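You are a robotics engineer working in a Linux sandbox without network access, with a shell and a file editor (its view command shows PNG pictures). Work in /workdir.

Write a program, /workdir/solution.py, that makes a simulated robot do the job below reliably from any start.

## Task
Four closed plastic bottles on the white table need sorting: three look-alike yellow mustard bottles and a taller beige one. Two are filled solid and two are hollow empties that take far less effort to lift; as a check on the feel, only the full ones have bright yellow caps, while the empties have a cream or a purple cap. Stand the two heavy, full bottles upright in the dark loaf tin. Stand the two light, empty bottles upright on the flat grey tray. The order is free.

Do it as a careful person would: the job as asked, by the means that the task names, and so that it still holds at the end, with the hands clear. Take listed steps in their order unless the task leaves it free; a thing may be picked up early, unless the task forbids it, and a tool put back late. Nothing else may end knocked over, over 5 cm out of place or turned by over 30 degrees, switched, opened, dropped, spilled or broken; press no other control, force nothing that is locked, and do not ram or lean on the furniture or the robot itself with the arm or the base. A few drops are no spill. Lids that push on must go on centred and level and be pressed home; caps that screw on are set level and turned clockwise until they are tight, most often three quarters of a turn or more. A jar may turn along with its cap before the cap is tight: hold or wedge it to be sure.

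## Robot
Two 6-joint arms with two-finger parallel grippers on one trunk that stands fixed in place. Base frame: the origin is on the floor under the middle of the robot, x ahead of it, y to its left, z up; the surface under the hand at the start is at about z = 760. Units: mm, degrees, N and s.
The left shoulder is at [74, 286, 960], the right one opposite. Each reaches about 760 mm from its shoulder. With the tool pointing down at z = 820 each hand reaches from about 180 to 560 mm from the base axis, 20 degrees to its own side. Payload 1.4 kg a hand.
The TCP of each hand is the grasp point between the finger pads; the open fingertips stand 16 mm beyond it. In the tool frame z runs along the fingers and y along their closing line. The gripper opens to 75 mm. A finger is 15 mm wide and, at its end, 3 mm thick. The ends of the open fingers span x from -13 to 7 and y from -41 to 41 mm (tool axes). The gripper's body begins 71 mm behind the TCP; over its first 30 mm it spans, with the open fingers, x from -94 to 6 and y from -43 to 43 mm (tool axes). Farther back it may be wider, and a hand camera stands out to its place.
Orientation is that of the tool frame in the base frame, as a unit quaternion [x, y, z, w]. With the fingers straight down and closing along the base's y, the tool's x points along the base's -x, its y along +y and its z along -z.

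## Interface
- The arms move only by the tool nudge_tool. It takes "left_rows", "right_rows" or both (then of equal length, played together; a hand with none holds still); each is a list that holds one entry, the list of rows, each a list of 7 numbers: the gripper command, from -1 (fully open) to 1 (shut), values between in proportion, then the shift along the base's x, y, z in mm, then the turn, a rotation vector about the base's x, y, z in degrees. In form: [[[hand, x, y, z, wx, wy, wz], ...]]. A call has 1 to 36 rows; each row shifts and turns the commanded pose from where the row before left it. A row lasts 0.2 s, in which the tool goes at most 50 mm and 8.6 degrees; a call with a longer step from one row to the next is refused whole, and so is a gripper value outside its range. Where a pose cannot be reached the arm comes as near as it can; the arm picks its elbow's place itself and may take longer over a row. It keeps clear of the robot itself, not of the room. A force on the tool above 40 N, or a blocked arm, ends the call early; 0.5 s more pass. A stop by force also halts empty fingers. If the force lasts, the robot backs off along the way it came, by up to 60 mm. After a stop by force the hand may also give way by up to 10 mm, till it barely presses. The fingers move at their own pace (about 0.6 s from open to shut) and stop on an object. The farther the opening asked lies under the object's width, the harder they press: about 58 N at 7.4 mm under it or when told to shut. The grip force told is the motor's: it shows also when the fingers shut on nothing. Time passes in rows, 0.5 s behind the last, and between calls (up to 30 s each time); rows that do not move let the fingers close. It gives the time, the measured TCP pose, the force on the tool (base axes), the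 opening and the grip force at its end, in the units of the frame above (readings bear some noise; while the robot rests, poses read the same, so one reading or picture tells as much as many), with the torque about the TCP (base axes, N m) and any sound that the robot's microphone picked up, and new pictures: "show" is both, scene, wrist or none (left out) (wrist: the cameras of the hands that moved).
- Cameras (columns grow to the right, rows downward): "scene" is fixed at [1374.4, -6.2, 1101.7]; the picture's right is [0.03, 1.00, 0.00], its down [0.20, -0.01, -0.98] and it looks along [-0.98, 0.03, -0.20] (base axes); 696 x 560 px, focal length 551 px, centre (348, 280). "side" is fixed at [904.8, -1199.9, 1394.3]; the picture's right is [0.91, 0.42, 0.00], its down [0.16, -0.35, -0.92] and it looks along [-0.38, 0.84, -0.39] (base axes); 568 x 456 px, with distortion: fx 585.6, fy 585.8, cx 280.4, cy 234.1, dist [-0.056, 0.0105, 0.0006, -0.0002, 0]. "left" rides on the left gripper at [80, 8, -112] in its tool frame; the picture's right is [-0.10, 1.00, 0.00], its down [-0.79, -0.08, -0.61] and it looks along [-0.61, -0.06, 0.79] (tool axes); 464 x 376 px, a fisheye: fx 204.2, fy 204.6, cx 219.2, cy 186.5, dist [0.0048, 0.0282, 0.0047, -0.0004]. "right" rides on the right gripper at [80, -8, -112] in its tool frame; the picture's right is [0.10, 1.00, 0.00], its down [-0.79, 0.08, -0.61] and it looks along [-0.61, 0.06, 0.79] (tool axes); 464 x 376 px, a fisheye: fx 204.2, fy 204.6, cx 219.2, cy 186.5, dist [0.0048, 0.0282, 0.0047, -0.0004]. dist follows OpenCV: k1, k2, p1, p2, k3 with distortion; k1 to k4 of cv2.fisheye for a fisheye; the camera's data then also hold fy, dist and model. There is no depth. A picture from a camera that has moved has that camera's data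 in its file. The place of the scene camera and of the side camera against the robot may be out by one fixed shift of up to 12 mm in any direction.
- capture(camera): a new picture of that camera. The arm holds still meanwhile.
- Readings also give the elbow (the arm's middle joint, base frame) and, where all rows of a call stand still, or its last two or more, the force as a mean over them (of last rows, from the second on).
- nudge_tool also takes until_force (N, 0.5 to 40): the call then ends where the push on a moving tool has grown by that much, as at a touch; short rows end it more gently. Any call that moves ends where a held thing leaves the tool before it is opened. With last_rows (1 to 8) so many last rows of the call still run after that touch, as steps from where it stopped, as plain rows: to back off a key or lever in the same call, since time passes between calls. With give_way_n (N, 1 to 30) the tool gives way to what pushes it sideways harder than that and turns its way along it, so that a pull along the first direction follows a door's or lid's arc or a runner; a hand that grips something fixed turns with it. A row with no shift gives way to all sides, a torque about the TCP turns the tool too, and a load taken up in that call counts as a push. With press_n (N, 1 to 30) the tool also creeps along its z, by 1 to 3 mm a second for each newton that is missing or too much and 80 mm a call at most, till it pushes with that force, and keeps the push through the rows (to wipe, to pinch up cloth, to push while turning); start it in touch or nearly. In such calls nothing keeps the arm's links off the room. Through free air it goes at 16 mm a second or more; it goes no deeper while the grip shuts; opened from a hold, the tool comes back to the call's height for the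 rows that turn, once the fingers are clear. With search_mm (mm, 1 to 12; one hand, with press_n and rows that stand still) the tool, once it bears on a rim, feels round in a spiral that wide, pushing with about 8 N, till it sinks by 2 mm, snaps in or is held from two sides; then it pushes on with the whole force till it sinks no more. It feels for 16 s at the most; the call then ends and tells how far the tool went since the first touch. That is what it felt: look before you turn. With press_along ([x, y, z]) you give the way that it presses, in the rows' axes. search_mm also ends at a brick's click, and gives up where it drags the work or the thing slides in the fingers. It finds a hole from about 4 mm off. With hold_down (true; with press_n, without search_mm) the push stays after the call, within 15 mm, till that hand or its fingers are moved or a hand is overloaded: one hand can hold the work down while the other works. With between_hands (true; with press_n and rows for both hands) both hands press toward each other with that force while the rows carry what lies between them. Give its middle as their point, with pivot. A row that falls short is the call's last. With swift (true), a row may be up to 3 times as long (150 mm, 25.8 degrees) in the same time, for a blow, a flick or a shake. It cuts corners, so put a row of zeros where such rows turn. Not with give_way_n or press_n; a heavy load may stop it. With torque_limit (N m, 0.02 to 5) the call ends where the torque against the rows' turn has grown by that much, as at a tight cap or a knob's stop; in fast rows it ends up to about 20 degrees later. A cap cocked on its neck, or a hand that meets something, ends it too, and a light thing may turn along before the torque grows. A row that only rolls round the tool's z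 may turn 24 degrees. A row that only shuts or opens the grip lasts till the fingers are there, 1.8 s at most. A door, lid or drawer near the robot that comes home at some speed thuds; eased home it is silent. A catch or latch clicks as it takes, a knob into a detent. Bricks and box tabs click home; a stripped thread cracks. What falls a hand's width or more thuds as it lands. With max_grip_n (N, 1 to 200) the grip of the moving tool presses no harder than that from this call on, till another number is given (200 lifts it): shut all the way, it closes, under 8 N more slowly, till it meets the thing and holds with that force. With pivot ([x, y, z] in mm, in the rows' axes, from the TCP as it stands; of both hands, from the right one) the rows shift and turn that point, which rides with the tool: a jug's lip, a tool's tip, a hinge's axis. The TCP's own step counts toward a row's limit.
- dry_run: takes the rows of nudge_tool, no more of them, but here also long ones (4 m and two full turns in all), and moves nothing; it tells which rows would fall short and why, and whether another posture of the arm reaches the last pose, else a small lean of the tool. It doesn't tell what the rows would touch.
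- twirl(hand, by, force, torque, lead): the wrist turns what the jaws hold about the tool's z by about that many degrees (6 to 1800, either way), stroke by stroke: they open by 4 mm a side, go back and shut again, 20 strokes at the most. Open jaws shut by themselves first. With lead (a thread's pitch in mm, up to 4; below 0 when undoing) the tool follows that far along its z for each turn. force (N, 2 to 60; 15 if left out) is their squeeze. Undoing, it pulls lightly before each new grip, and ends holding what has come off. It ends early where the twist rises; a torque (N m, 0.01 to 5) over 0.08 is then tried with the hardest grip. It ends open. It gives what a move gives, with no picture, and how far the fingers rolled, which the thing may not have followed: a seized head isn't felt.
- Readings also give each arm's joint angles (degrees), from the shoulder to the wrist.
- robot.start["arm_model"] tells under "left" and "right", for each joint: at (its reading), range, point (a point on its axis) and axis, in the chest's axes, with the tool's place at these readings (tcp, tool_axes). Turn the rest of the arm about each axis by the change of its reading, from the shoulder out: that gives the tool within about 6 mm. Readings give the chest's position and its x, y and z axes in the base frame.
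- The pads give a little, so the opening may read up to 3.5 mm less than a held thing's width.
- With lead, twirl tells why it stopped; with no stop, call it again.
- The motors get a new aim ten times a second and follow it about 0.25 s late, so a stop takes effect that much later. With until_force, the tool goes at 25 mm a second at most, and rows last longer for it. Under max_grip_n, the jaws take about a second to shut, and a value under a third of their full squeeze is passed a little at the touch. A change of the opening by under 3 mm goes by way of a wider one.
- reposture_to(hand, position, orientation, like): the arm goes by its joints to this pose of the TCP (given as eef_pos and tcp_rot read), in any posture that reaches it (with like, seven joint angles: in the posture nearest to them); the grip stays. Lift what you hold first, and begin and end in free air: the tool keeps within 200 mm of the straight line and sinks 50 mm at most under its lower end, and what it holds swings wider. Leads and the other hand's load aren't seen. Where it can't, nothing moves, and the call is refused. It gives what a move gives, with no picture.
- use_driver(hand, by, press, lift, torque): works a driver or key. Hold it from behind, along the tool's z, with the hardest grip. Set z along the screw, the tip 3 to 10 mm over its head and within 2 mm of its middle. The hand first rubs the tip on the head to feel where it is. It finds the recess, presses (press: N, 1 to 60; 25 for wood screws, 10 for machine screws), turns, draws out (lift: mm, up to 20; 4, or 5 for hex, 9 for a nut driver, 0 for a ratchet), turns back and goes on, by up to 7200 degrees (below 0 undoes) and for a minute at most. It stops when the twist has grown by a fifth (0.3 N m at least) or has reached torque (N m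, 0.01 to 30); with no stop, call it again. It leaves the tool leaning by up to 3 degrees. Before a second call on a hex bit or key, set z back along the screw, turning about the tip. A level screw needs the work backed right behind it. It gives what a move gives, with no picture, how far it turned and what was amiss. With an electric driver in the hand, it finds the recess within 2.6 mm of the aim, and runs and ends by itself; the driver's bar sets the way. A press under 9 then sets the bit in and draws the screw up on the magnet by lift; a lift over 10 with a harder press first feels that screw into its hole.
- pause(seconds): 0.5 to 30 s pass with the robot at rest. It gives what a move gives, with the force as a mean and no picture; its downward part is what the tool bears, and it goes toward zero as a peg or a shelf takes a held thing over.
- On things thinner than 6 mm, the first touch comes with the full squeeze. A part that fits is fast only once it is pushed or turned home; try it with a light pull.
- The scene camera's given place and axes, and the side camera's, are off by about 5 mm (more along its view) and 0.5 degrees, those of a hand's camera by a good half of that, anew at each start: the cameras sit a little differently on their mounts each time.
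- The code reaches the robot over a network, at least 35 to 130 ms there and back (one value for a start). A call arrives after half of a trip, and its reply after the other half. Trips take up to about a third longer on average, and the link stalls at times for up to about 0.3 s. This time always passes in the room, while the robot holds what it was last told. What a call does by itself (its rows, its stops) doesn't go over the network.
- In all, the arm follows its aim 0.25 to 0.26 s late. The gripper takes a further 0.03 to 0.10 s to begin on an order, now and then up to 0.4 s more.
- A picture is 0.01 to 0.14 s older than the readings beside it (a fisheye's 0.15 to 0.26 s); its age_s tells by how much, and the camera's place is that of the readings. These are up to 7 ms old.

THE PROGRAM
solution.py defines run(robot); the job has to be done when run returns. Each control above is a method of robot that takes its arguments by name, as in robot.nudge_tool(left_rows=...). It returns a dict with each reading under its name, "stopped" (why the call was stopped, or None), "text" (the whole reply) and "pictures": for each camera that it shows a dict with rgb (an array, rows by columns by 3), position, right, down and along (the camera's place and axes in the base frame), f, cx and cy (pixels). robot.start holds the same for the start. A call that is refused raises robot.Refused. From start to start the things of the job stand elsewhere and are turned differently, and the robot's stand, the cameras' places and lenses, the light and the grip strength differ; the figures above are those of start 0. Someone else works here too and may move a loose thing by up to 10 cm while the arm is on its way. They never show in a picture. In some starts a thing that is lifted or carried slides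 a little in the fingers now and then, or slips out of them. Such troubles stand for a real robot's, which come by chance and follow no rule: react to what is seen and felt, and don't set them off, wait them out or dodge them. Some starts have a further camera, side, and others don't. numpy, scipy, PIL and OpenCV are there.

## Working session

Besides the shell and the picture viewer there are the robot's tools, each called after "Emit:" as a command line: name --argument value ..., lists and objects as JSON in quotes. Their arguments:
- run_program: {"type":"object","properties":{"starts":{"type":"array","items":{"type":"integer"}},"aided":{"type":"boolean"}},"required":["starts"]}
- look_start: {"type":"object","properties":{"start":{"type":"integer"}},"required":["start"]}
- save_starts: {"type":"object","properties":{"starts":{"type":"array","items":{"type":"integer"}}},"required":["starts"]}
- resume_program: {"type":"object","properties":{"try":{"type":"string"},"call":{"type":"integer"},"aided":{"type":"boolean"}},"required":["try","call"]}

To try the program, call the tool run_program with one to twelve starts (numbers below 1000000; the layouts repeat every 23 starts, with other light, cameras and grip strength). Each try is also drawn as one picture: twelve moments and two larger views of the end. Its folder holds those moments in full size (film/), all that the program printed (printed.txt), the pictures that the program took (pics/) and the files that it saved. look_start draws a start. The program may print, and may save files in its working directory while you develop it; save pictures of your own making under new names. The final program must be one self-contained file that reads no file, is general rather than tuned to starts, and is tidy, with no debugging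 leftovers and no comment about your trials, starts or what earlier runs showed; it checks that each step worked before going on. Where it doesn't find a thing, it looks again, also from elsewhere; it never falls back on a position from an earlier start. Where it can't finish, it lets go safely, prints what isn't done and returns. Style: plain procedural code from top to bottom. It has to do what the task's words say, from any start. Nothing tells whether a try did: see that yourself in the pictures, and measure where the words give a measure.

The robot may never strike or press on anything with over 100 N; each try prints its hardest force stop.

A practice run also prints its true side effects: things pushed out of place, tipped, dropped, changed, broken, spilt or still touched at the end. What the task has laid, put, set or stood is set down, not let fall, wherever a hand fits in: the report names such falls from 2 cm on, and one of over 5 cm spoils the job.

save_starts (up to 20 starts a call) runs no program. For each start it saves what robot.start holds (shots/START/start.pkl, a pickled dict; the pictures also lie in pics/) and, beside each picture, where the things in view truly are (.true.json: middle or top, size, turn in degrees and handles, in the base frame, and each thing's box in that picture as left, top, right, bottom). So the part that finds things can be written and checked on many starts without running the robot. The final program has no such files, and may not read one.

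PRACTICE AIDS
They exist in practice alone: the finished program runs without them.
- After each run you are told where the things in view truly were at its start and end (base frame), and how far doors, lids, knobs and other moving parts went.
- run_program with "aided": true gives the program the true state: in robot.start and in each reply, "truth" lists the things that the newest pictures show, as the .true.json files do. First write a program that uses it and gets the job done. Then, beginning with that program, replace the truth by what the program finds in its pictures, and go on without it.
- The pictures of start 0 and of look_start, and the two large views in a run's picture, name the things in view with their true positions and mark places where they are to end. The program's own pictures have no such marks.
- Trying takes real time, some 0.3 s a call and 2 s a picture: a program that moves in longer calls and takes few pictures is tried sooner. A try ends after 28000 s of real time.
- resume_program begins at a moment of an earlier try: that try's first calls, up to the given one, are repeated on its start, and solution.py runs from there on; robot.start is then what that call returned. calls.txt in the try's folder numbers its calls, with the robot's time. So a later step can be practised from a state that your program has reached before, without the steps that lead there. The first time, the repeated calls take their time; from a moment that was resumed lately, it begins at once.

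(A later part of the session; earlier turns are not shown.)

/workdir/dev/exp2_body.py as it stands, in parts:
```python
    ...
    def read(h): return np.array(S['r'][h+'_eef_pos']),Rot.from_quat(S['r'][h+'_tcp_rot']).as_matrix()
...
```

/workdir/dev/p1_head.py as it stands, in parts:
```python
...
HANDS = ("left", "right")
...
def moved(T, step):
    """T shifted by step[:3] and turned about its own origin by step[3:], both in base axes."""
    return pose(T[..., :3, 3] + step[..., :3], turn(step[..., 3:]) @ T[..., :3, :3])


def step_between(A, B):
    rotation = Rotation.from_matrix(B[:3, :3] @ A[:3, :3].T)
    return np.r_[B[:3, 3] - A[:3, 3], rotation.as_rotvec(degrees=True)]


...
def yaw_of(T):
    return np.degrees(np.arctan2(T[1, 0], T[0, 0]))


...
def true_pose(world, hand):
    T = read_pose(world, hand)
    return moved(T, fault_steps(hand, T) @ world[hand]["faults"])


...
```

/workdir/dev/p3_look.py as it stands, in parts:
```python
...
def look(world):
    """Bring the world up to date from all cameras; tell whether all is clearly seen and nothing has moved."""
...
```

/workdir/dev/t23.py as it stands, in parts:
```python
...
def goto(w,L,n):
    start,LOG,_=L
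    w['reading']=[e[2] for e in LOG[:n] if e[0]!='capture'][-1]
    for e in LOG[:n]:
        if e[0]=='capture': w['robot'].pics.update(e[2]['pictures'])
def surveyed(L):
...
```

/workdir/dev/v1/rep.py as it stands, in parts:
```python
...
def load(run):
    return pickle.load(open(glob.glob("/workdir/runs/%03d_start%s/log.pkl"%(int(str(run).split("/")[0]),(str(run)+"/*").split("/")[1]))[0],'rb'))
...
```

```bash
cd /workdir/dev; cat > t24.py <<'E'
exec(open('t23.py').read().split("def one(r)")[0])
import copy
def one(r):
    L=load(r);w0,ok,sh=surveyed(L);rng=np.random.default_rng(int(r.split('/')[1])+int(sys.argv[1]));out=[]
    n=L[2][1][0];goto(w0,L,n);robot=w0.pop('robot')
    def fresh():
        w=copy.deepcopy(w0);w['robot']=robot;return w
    ref=fresh();look(ref);h=min(HANDS,key=lambda h:true_pose(ref,h)[2,3])
    target=int(np.argmin([norm(t['pose'][:2,3]-true_pose(ref,h)[:2,3]) for t in ref['things']]))
    for k in [target,target,0,1,int(rng.integers(3,6)),-1]:
        w=fresh();side=rng.random()<.5
        if not side: w['cameras']=[c for c in w['cameras'] if c!='side']
        d=rng.uniform(15,100);a=rng.uniform(0,6.3);st=np.r_[d*np.cos(a),d*np.sin(a),0,0,0,rng.normal()*15]
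        if k>=0: w['things'][k]['pose']=moved(w['things'][k]['pose'],st)
        else: st=rng.normal(size=6)*[12,12,12,2.5,2.5,2.5];w[h]['faults'][18:]+=st
        t0=time.time();ok=look(w)
        e=[norm(t['pose'][:3,3]-u['pose'][:3,3]) for t,u in zip(w['things'],ref['things'])]
        ey=[abs((yaw_of(t['pose'])-yaw_of(u['pose'])+90)%180-90) for t,u in zip(w['things'],ref['things'])]
        eh=norm(step_between(true_pose(w,h),true_pose(ref,h))[:3])
        bad=max(e)>4 or max(ey)>8 or eh>4 or not all(t['sure'] for t in w['things']) or [t['full'] for t in w['things'][2:]]!=[t['full'] for t in ref['things'][2:]]
        out.append(f"{'BAD' if bad else 'ok '} {r} k{k} side{side} {st} ret {ok} e{np.array(e)} y{max(ey):.0f} hand {eh:.1f} sure {[int(t['sure']) for t in w['things']]} {time.time()-t0:.0f}s")
    return out
if __name__=='__main__':
    from multiprocessing import Pool
    A=sum(Pool(2).map(one,['8/%d'%s for s in range(8)]+['9/%d'%s for s in range(8,20)],1),[])
    print(len(A),np.mean([float(a.split()[-1][:-1]) for a in A]));print('\n'.join(a for a in A if a.startswith('BAD')))
E
time python3 t24.py 0
```

```text
120 3.158333333333333
BAD 8/1 k2 sideFalse [26.  -8.2  0.   0.   0.  13.6] ret False e[1.1 0.6 4.6 1.8 2.  1.4] y8 hand 3.8 sure [1, 1, 1, 1, 1, 1] 1s
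BAD 8/1 k0 sideTrue [-76.6 -19.5   0.    0.    0.  -11. ] ret False e[7.4 1.9 1.8 2.1 1.9 1.7] y1 hand 2.0 sure [1, 1, 1, 1, 1, 1] 2s
BAD 8/1 k1 sideFalse [-39.1  11.4   0.    0.    0.    0.6] ret False e[ 1.2 16.1  1.5  3.9  1.1  1.1] y0 hand 1.8 sure [1, 1, 1, 1, 1, 1] 1s
BAD 8/2 k0 sideFalse [36.8 50.9  0.   0.   0.  -4.9] ret False e[4.5 1.2 1.1 1.2 1.1 1.1] y0 hand 1.1 sure [1, 1, 1, 1, 1, 1] 2s
BAD 8/2 k5 sideFalse [18.4 44.6  0.   0.   0.  12.6] ret False e[0.8 2.4 2.2 1.7 1.4 6.2] y6 hand 2.3 sure [1, 1, 1, 1, 1, 1] 1s
BAD 8/3 k2 sideTrue [ 29.8  47.1   0.    0.    0.  -13. ] ret False e[1.4 1.4 4.4 2.3 2.  2.5] y2 hand 3.2 sure [1, 1, 1, 1, 1, 1] 2s
BAD 8/3 k0 sideTrue [-47.9  -5.5   0.    0.    0.   -4.2] ret False e[7.7 1.5 1.8 1.8 2.2 1.6] y0 hand 1.5 sure [1, 1, 1, 1, 1, 1] 1s
BAD 8/4 k5 sideFalse [-23.1 -19.3   0.    0.    0.   -9.8] ret False e[0.5 2.5 3.2 2.  2.7 9. ] y3 hand 2.6 sure [1, 1, 1, 1, 1, 1] 1s
BAD 8/4 k-1 sideFalse [-22.   -0.  -10.7   1.9  -5.3  -0.9] ret True e[0.2 0.3 1.2 0.1 0.3 1.1] y3 hand 17.8 sure [1, 1, 1, 1, 1, 1] 1s
BAD 8/5 k2 sideTrue [47.7 14.   0.   0.   0.  11.2] ret False e[1.8 1.1 5.3 1.8 1.6 1.7] y6 hand 3.3 sure [1, 1, 1, 1, 1, 1] 2s
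BAD 8/5 k-1 sideTrue [ 10.  -19.7  -3.1  -2.5  -0.4  -3.2] ret True e[0.  0.  0.2 0.4 0.5 0.1] y1 hand 9.7 sure [1, 1, 1, 1, 1, 1] 6s
BAD 8/6 k2 sideTrue [-32.9  32.7   0.    0.    0.  -19. ] ret False e[1.  0.7 4.6 1.5 1.  1.3] y15 hand 4.2 sure [1, 1, 1, 1, 1, 1] 2s
BAD 8/6 k4 sideTrue [-79.8  35.3   0.    0.    0.   -0.4] ret False e[  0.8   0.6   0.5   0.7 103.6   0.3] y1 hand 1.1 sure [1, 1, 1, 1, 1, 1] 2s
BAD 8/7 k0 sideTrue [-7.4 40.1  0.   0.   0.   1.6] ret False e[9.3 0.6 0.6 0.7 0.7 0.7] y2 hand 0.6 sure [1, 1, 1, 1, 1, 1] 2s
BAD 8/7 k-1 sideTrue [ -2.2 -30.2  -6.5  -0.1   0.3  -3.8] ret False e[0.  0.1 0.2 0.3 0.3 0.3] y1 hand 36.4 sure [1, 1, 1, 1, 1, 1] 11s
BAD 9/8 k2 sideFalse [ 10.6 -40.7   0.    0.    0.  -34.7] ret False e[ 1.6  0.7 14.9  1.   1.3  0.9] y38 hand 3.2 sure [1, 1, 1, 1, 1, 1] 1s
BAD 9/8 k0 sideTrue [-1.7 35.5  0.   0.   0.  12.9] ret False e[4.2 0.6 0.6 0.5 0.6 0.5] y0 hand 0.6 sure [1, 1, 1, 1, 1, 1] 1s
BAD 9/9 k2 sideTrue [ 12.3 -65.1   0.    0.    0.   17.2] ret False e[0.  0.2 0.  0.1 0.1 0.1] y10 hand 0.3 sure [1, 1, 1, 1, 1, 1] 5s
BAD 9/9 k2 sideFalse [ 77.4 -42.1   0.    0.    0.   -5.9] ret False e[0.1 0.2 0.3 0.3 0.2 0.2] y9 hand 0.6 sure [1, 1, 1, 1, 1, 1] 4s
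BAD 9/9 k4 sideFalse [ -1.8 -40.4   0.    0.    0.   -6. ] ret False e[1.4 2.9 2.6 2.8 6.9 3.6] y3 hand 5.1 sure [1, 1, 1, 1, 1, 1] 1s
BAD 9/9 k-1 sideFalse [ -4.6   9.7 -10.7   1.9  -2.9   1.4] ret True e[0.3 0.4 1.9 1.5 0.6 0.7] y1 hand 7.7 sure [1, 1, 1, 1, 1, 1] 1s
BAD 9/10 k5 sideFalse [ 22.6 -14.5   0.    0.    0.  -14.8] ret False e[1.4 3.1 2.  2.7 1.8 2.5] y9 hand 2.4 sure [1, 1, 1, 1, 1, 1] 1s
BAD 9/10 k-1 sideFalse [-22.4  -5.1  12.2   2.5   1.6  -0.6] ret True e[0.4 1.7 1.  1.5 0.2 1.3] y2 hand 7.1 sure [1, 1, 1, 1, 1, 1] 1s
BAD 9/11 k2 sideFalse [14.4 15.3  0.   0.   0.  11.2] ret False e[0.7 1.1 3.9 1.9 1.7 1.6] y9 hand 2.1 sure [1, 1, 1, 1, 1, 1] 1s
BAD 9/11 k0 sideFalse [-46.2  -3.7   0.    0.    0.   10.2] ret False e[5.9 2.  1.6 1.7 2.2 2. ] y1 hand 2.0 sure [1, 1, 1, 1, 1, 1] 1s
BAD 9/11 k-1 sideTrue [ -9.8  -5.6 -14.3  -3.7   0.1   2.2] ret True e[0.2 0.6 1.1 0.1 0.7 0.4] y1 hand 4.8 sure [1, 1, 1, 1, 1, 1] 1s
BAD 9/12 k2 sideFalse [13.3 28.1  0.   0.   0.  24.3] ret False e[1.2 0.8 2.  0.8 2.5 1.2] y9 hand 3.1 sure [1, 1, 1, 1, 1, 1] 1s
BAD 9/12 k0 sideFalse [-14.7  -4.1   0.    0.    0.  -28.7] ret False e[7.4 0.2 0.3 0.3 0.3 0.3] y3 hand 0.5 sure [1, 1, 1, 1, 1, 1] 1s
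BAD 9/12 k1 sideTrue [-48.4  14.1   0.    0.    0.   13.3] ret False e[2.2 7.9 2.  2.  2.4 2.2] y0 hand 2.1 sure [1, 1, 1, 1, 1, 1] 2s
BAD 9/13 k0 sideFalse [ 15.8 -36.    0.    0.    0.   -3.7] ret True e[32.   0.7  0.6  0.6  0.9  0.8] y1 hand 0.7 sure [1, 1, 1, 1, 1, 1] 1s
BAD 9/14 k2 sideTrue [ 48.5 -56.9   0.    0.    0.   -5.3] ret False e[0.8 1.7 9.3 4.6 2.  2.2] y1 hand 9.8 sure [1, 1, 1, 1, 1, 1] 2s
BAD 9/14 k-1 sideFalse [  1.8   6.9 -19.9   1.5  -1.7   2. ] ret True e[0.1 0.6 3.6 3.5 1.7 0.2] y1 hand 5.7 sure [1, 1, 1, 1, 1, 1] 1s
BAD 9/15 k4 sideFalse [42.5 12.3  0.   0.   0.   5.9] ret False e[2.  1.8 2.3 2.  4.1 1.9] y0 hand 3.3 sure [1, 1, 1, 1, 1, 1] 2s
BAD 9/16 k2 sideTrue [-13.4  18.7   0.    0.    0.   27.3] ret False e[0.4 0.4 1.2 0.4 0.4 0.6] y11 hand 0.8 sure [1, 1, 1, 1, 1, 1] 1s
BAD 9/16 k2 sideTrue [ 55.3 -70.1   0.    0.    0.    8.2] ret False e[0.1 0.  0.1 0.  0.  0. ] y9 hand 0.4 sure [1, 1, 1, 1, 1, 1] 7s
BAD 9/17 k2 sideTrue [-42.5  45.7   0.    0.    0.  -28.4] ret False e[ 1.6  1.6 11.5  4.6  2.3  2.9] y26 hand 9.9 sure [1, 1, 1, 1, 1, 1] 2s
BAD 9/17 k2 sideTrue [-39.  -33.5   0.    0.    0.  -13.1] ret False e[ 2.2  2.1 11.3  4.9  3.3  3.8] y10 hand 8.1 sure [1, 1, 1, 1, 1, 1] 3s
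BAD 9/18 k2 sideFalse [33.7 19.4  0.   0.   0.  30.2] ret False e[ 1.8  2.2 16.7  3.   2.4  2.8] y36 hand 3.8 sure [1, 1, 1, 1, 1, 1] 2s
BAD 9/19 k2 sideFalse [35.6 14.1  0.   0.   0.  10.1] ret False e[1.1 2.4 5.4 2.9 3.3 3.2] y8 hand 3.2 sure [1, 1, 1, 1, 1, 1] 1s
real	4m51.761s
user	9m3.103s
sys	0m3.970s
```

```bash
cd /workdir/dev && ls -la && cat p1_head.py
```

```text
total 883528
drwxr-xr-x 3 agent agent      4096 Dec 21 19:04 .
drwxr-xr-x 8 agent agent      4096 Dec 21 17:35 ..
-rw-r--r-- 1 agent agent 407911764 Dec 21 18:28 close.pkl
-rw-r--r-- 1 agent agent      1921 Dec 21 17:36 col.py
-rw-r--r-- 1 agent agent     55240 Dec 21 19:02 core.py
-rw-r--r-- 1 agent agent       691 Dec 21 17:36 data.py
-rw-r--r-- 1 agent agent       919 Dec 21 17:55 draw.py
-rw-r--r-- 1 agent agent    907374 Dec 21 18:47 errs.pkl
-rw-r--r-- 1 agent agent      1753 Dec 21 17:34 exp1_body.py
-rw-r--r-- 1 agent agent      3765 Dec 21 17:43 exp2_body.py
-rw-r--r-- 1 agent agent      1904 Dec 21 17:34 kin.py
-rw-r--r-- 1 agent agent       268 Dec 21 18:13 mk.sh
-rw-r--r-- 1 agent agent     12405 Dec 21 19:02 p1_head.py
-rw-r--r-- 1 agent agent     20372 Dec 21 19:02 p2_see.py
-rw-r--r-- 1 agent agent      4170 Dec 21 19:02 p3_look.py
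-rw-r--r-- 1 agent agent      7624 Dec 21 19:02 p4_plan.py
-rw-r--r-- 1 agent agent     10669 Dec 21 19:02 p5_job.py
-rw-r--r-- 1 agent agent      4406 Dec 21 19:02 p9_debug.py
-rw-r--r-- 1 agent agent      1402 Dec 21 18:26 rep.py
-rw-r--r-- 1 agent agent      1762 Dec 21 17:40 shape.py
-rw-r--r-- 1 agent agent       523 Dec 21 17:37 t1.py
-rw-r--r-- 1 agent agent      1622 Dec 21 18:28 t10.py
-rw-r--r-- 1 agent agent       801 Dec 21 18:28 t11.py
-rw-r--r-- 1 agent agent      1250 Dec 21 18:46 t12.py
-rw-r--r-- 1 agent agent       540 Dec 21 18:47 t13.py
-rw-r--r-- 1 agent agent      3903 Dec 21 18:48 t14.py
-rw-r--r-- 1 agent agent       540 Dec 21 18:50 t15.py
-rw-r--r-- 1 agent agent       738 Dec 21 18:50 t16.py
-rw-r--r-- 1 agent agent       433 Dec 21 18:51 t17.py
-rw-r--r-- 1 agent agent       824 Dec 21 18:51 t18.py
-rw-r--r-- 1 agent agent      1234 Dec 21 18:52 t19.py
-rw-r--r-- 1 agent agent       498 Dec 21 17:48 t2.py
-rw-r--r-- 1 agent agent       587 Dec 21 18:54 t20.py
-rw-r--r-- 1 agent agent       476 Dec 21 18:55 t21.py
-rw-r--r-- 1 agent agent       350 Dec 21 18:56 t22.py
-rw-r--r-- 1 agent agent      1546 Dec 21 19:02 t23.py
-rw-r--r-- 1 agent agent      1862 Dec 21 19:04 t24.py
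-rw-r--r-- 1 agent agent      1303 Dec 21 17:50 t3.py
-rw-r--r-- 1 agent agent       294 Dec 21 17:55 t4.py
-rw-r--r-- 1 agent agent      1014 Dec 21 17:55 t5.py
-rw-r--r-- 1 agent agent       454 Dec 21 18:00 t6.py
-rw-r--r-- 1 agent agent      2127 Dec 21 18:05 t7.py
-rw-r--r-- 1 agent agent       956 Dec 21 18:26 t8.py
-rw-r--r-- 1 agent agent      1160 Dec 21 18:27 t9.py
-rw-r--r-- 1 agent agent 495603505 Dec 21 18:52 tips.pkl
-rw-r--r-- 1 agent agent       864 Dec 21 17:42 tips.py
-rw-r--r-- 1 agent agent       956 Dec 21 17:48 tips2.py
drwxr-xr-x 2 agent agent      4096 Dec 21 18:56 v1
-rw-r--r-- 1 agent agent     10671 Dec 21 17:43 vis0.py
"""Sort four bottles: the full ones into the loaf tin, the empty ones onto the tray.

The bottles, the tin and the tray are known shapes. Their outlines are fitted to the pictures of
all cameras together with the cameras' own places, which also tells where each hand truly is.
A bottle is taken by its cap, weighed, carried and set down, with a new look before every step.
Poses are 4 x 4 matrices in the base frame; lengths are in mm, angles in degrees, forces in N.
"""
import cv2
import numpy as np
from numpy.linalg import inv, norm
from scipy.linalg import block_diag
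from scipy.spatial.distance import cdist
from scipy.spatial.transform import Rotation

TABLE = 760.0
FLOOR = 4.0  # height of the tin's and the tray's floor over the table
UP = np.array([0.0, 0.0, 1.0])
HANDS = ("left", "right")
SIDE = {"left": 1, "right": -1}
KINDS = ("tray", "tin", "tall", "mustard", "mustard", "mustard")
FULL_WEIGHT, EMPTY_WEIGHT = 5.0, 0.9
OPEN, SHUT = -1.0, 1.0


# ---------------------------------------------------------------- poses

def turn(vector):
    return Rotation.from_rotvec(vector, degrees=True).as_matrix()


def pose(position, rotation):
    T = np.zeros(np.broadcast_shapes(np.shape(position)[:-1], np.shape(rotation)[:-2]) + (4, 4))
    T[..., :3, :3], T[..., :3, 3], T[..., 3, 3] = rotation, position, 1
    return T


def upright(x, y, yaw, height=0.0):
    return pose([x, y, TABLE + height], turn(yaw * UP))


def moved(T, step):
    """T shifted by step[:3] and turned about its own origin by step[3:], both in base axes."""
    return pose(T[..., :3, 3] + step[..., :3], turn(step[..., 3:]) @ T[..., :3, :3])


def step_between(A, B):
    rotation = Rotation.from_matrix(B[:3, :3] @ A[:3, :3].T)
    return np.r_[B[:3, 3] - A[:3, 3], rotation.as_rotvec(degrees=True)]


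def carry_step(source, target):
    """The matrix that makes a rigid step about one point into the same step about another."""
    matrix = np.eye(6)
    matrix[:3, 3:] = np.radians(np.cross(np.eye(3), target - source)).T
    return matrix


def covariance(*spreads):
    return np.diag(np.square(np.hstack(spreads, dtype=float)))


def raised(T, height):
    return pose(T[..., :3, 3] + height * UP, T[..., :3, :3])


def to_base(T, points):
    return points @ np.swapaxes(T[..., :3, :3], -1, -2) + T[..., None, :3, 3]


def to_local(T, points):
    return (points - T[:3, 3]) @ T[:3, :3]


def yaw_of(T):
    return np.degrees(np.arctan2(T[1, 0], T[0, 0]))


def tilt_of(T):
    return np.degrees(np.arccos(np.clip(T[2, 2], -1, 1)))


def tool_pose(numbers):
    """The pose for x, y, z, heading, roll and lean; the fingers lean from straight down toward the heading."""
    numbers = np.asarray(numbers, float)
    angles = numbers[..., 3:].reshape(-1, 3) * [1, 1, -1]
    rotation = Rotation.from_euler("ZXY", angles, degrees=True).as_matrix() * [-1, 1, -1]
    return pose(numbers[..., :3], rotation.reshape(numbers.shape[:-1] + (3, 3)))


def tool_numbers(T):
    angles = Rotation.from_matrix(T[:3, :3] * [-1, 1, -1]).as_euler("ZXY", degrees=True)
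    return np.r_[T[:3, 3], angles * [1, 1, -1]]


def ramp(x, zero, one):
    return np.clip((x - zero) / (one - zero), 0, 1)


# ---------------------------------------------------------------- shapes

def ovals(colour, *rings):
    return [(z, a, b, 0.76 * a, 0.76 * b, colour) for z, a, b in rings]


def discs(colour, *rings):
    return [(z, r, r, r, r, colour) for z, r in rings]


def oblongs(colour, *rings):
    return [(z, a, b, r, r, colour) for z, a, b, r in rings]


# A shape is a stack of rings: height, half length, half width, the corner's two radii, colour.
RINGS = {
    "mustard": ovals("yellow", (0, 41, 23.6), (4, 44.2, 26.2), (14, 45, 26.2), (35, 44, 25.5),
                     (55, 41.4, 24.3), (70, 41, 24), (88, 43.3, 25.5), (108, 45, 26.4),
                     (125, 42.3, 25.3), (136, 36.4, 22.1), (144, 25.6, 18.1))
    + discs("cap", (150, 17), (151, 18.7), (163.5, 18.7), (164.5, 13), (170, 11.3), (186, 4.5)),
    "tall": ovals("beige", (0, 44, 26.5), (5, 48.7, 29.7), (40, 48.8, 29.6), (80, 49.2, 30.1),
                  (115, 49.1, 30.5), (130, 46.1, 28.5), (160, 35.8, 22), (190, 26, 15.9),
                  (219, 16.5, 12.5)) + discs("purple", (220, 18.5), (246, 19)),
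    "tin": oblongs("shadow", (0, 103, 43, 9), (5, 108, 48, 11))
    + oblongs("dark", (35, 112.5, 52.3, 11), (66, 117, 57, 11))
    + oblongs("rim", (67, 124.5, 65, 17), (70, 125, 65, 17), (70, 116, 56, 11))
    + oblongs("dark", (35, 110, 50, 11), (FLOOR, 103, 43, 9)),
    "tray": oblongs("tray", (18, 179, 134, 49), (21, 179, 134, 49)),
}
# For keeping clear, each is a few blocks: half length, half width, corner radius, bottom, top.
BLOCKS = {
    "mustard": [(45, 26.5, 21, 0, 140), (19, 19, 19, 140, 186)],
    "tall": [(49.5, 30.5, 24, 0, 150), (38, 25, 21, 150, 200), (21, 19, 19, 200, 246)],
    "tin": [(125, 65, 15, 0, 70)],
    "tray": [(180, 135, 45, 0, 22)],
}
HOLLOW = {"tin": (104, 44, 9), "tray": (162, 117, 38), "table": (110, 260, 30)}
GRIP_HEIGHT = {"mustard": 151.5, "tall": 222.0}


def build_mesh(rings):
    n = 7 if rings[0][1] > 80 else 0
    edge = np.linspace(0, 1, n + 1, endpoint=False)[1:]
    along, across = np.r_[np.ones(n + 7), edge[::-1]], np.r_[edge, np.ones(n + 7)]
    angle = np.radians(np.r_[np.zeros(n), np.linspace(0, 90, 7), np.full(n, 90)])
    points = []
    for z, a, b, ra, rb, _ in rings:
        x = along * (a - ra + 0.05) + ra * np.cos(angle)
        y = across * (b - rb + 0.05) + rb * np.sin(angle)
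        x, y = np.r_[x, -x[::-1]], np.r_[y, y[::-1]]
        points.append(np.c_[np.r_[x, -x], np.r_[y, -y], np.full(2 * len(x), z)])
    V = np.array([points[0] * [0.001, 0.001, 1]] + points + [points[-1] * [0.001, 0.001, 1]])
    W = np.roll(V, -1, 1)
    normals = np.cross(W[1:] - V[:-1], V[1:] - W[:-1])
    return {"points": V, "next": W, "normals": normals / norm(normals, axis=2, keepdims=True),
            "middles": (V[:-1] + V[1:] + W[:-1] + W[1:]) / 4,
            "colours": np.array([ring[5] for ring in rings[:1] + rings])}


MESHES = {kind: build_mesh(rings) for kind, rings in RINGS.items()}


def outside_oblong(points, a, b, radius):
    x, y = np.abs(points[..., 0]) - a + radius, np.abs(points[..., 1]) - b + radius
    return np.hypot(np.maximum(x, 0), np.maximum(y, 0)) + np.minimum(np.maximum(x, y), 0) - radius


def distance_to(things, points):
    """Distance of each point from the nearest of the things; below zero inside."""
    nearest = np.full(points.shape[:-1], 500.0)
    for thing in things:
        p = to_local(thing["pose"], points)
        for a, b, radius, bottom, top in BLOCKS[thing["kind"]]:
            side = outside_oblong(p, a, b, radius)
            end = np.maximum(bottom - p[..., 2], p[..., 2] - top)
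            gap = np.hypot(np.maximum(side, 0), np.maximum(end, 0))
            nearest = np.minimum(nearest, gap + np.minimum(np.maximum(side, end), 0))
    return nearest


def ground_under(things, T):
    """What a bottle at this pose is over: the tray, the tin or the bare table."""
    for place in things:
        if place["kind"] in HOLLOW and outside_oblong(to_local(place["pose"], T[:3, 3]), *HOLLOW[place["kind"]]) < 0:
            return place["kind"]
    return "table"


def standing(things, kind, T):
    """The pose nearest to T in which a thing of this kind stands on what is under it."""
    return upright(T[0, 3], T[1, 3], yaw_of(T), FLOOR * (kind not in HOLLOW and ground_under(things, T) != "table"))


# ---------------------------------------------------------------- the arms

FOOT = {hand: np.array([60.0, 300.0 * SIDE[hand], 960.0]) for hand in HANDS}
UPPER_ARM, FOREARM, WRIST_LINK, ELBOW_OFFSET = 264.0, 252.2, 73.4, 13.8
WRIST = np.array([-44.0, 0.0, -167.0])  # where the last two joints' axes cross, in the tool frame
FINGERTIP = np.array([7.0, 39.5, 16.0])
HAND_MIDDLE = np.array([[-35.0, 0.0, -115.0]])
STIFFNESS = np.array([80, 80, 80, 11, 11, 11]) * 1000.0  # N mm per radian
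JOINT_LOW, JOINT_HIGH = np.array([-120, -45, 26, -85, -85, -118]), np.array([120, 115, 165, 88, 85, 118])
# Balls that cover the gripper and its camera, and one open finger: x, y, z, radius.
BODY_BALLS = np.array([[-20, 0, -85, 28], [-68, 0, -85, 28], [-44, 0, -125, 38], [-44, 0, -167, 45],
                       [35, 0, -112, 18], [80, 0, -112, 24]], float)
FINGER_BALLS = np.array([[-3, 40, 5, 12], [-16, 46, -24, 22], [-20, 52, -60, 26], [-62, 52, -62, 28]], float)
# The readings come from the motors. The true tool pose differs by faults that are learnt from the pictures:
# the foot's pose, each joint's zero, each joint's droop under the hand, and a rest in the tool's frame.
FAULTS = covariance([6, 6, 6, 0.7, 0.7, 0.1], [0.5, 0.4, 0.3, 2.5, 1.3, 2.3],
                    [0, 0.1, 0.1, 0.4, 0.4, 0.4], [2.8, 2.8, 2.8, 0.3, 0.3, 0.3])
FAULT_DRIFT = covariance(np.zeros(18), [1, 1, 1, 0.3, 0.3, 0.3])


def solve_arm(hand, T):
    """Joint angles, a point on each joint's axis and the axes, for tool poses T."""
    fingers = T[..., :3, 2]
    wrist = T[..., :3, 3] + T[..., :3, :3] @ WRIST
    foot = FOOT[hand]
    out = (wrist - foot) * [1, 1, 0]
    out /= norm(out, axis=-1, keepdims=True)
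    across = np.cross(UP, out)

    def in_plane(angle):
        return np.sin(angle)[..., None] * out + np.cos(angle)[..., None] * UP

    slope = np.arctan2((fingers * out).sum(-1), fingers[..., 2]) % (2 * np.pi)
    shoulder, knuckle = foot + 20 * out, wrist - WRIST_LINK * in_plane(slope)
    span = knuckle - shoulder
    cosine = ((span ** 2).sum(-1) - UPPER_ARM ** 2 - FOREARM ** 2) / (2 * UPPER_ARM * FOREARM)
    bend = np.arccos(np.clip(cosine, -1, 1))
    lift = (np.arctan2((span * out).sum(-1), span[..., 2])
            - np.arctan2(FOREARM * np.sin(bend), UPPER_ARM + FOREARM * np.cos(bend)))
    elbow = bend + np.radians(ELBOW_OFFSET) - 3 * np.maximum(cosine - 1, 0)
    swivel = np.cross(across, in_plane(slope))
    roll = np.arctan2((np.cross(swivel, T[..., :3, 0]) * fingers).sum(-1), (swivel * T[..., :3, 0]).sum(-1))
    angles = np.stack([np.arctan2(out[..., 1], out[..., 0]), lift, elbow, slope - lift - elbow,
                       np.arcsin(np.clip((fingers * across).sum(-1), -1, 1)), roll], -1)
    points = np.stack([foot + 0 * out, shoulder, shoulder + UPPER_ARM * in_plane(lift), knuckle, wrist, wrist], -2)
    return np.degrees(angles), points, np.stack([UP + 0 * out, across, across, across, swivel, fingers], -2)


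def arm_balls(hand, T, opening):
    """Middles and radii of balls that cover the arm at tool poses T."""
    _, points, axes = solve_arm(hand, T)
    finger = FINGER_BALLS - [0, (75 - opening) / 2, 0, 0]
    gripper = np.r_[BODY_BALLS, finger, finger * [1, -1, 1, 1]]
    part = np.array([[0.25], [0.5], [0.75], [1.0]])
    links = [points[..., None, i, :] * (1 - part) + points[..., None, i + 1, :] * part for i in (1, 2)]
    motor = points[..., None, 4, :] - 40 * axes[..., None, 4, :]
    middles = np.concatenate([to_base(T, gripper[:, :3]), motor] + links, -2)
    return middles, np.r_[gripper[:, 3], 38, np.full(8, 44)]


def joint_steps(hand, T):
    """The tool's step for a degree of each joint, and each joint's lever on a weight at the TCP."""
    _, points, axes = solve_arm(hand, T)
    swing = np.cross(axes, T[:3, 3] - points)
    return np.c_[np.radians(swing), axes].T, swing[:, 2]


def sag(hand, T, weight):
    """The step by which a weight in the fingers bends the soft arm."""
    steps, levers = joint_steps(hand, T)
    return steps @ np.degrees(-weight * levers / STIFFNESS)


def fault_steps(hand, T):
    """The step from the read tool pose T toward the true one, for a unit of each of the arm's faults."""
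    steps, _ = joint_steps(hand, T)
    droop = (carry_step(T[:3, 3], to_base(T, HAND_MIDDLE)[0]) @ steps)[2]
    return np.c_[carry_step(FOOT[hand], T[:3, 3]), steps, steps * droop, block_diag(T[:3, :3], T[:3, :3])]


def read_pose(world, hand):
    reading = world["reading"]
    return pose(reading[hand + "_eef_pos"], Rotation.from_quat(reading[hand + "_tcp_rot"]).as_matrix())


def true_pose(world, hand):
    T = read_pose(world, hand)
    return moved(T, fault_steps(hand, T) @ world[hand]["faults"])


def as_read(world, hand, goal):
    """What the tool's pose will read when it truly is at the goal."""
    T = goal
    for _ in range(4):
        T = moved(goal, -fault_steps(hand, T) @ world[hand]["faults"])
    return T
```

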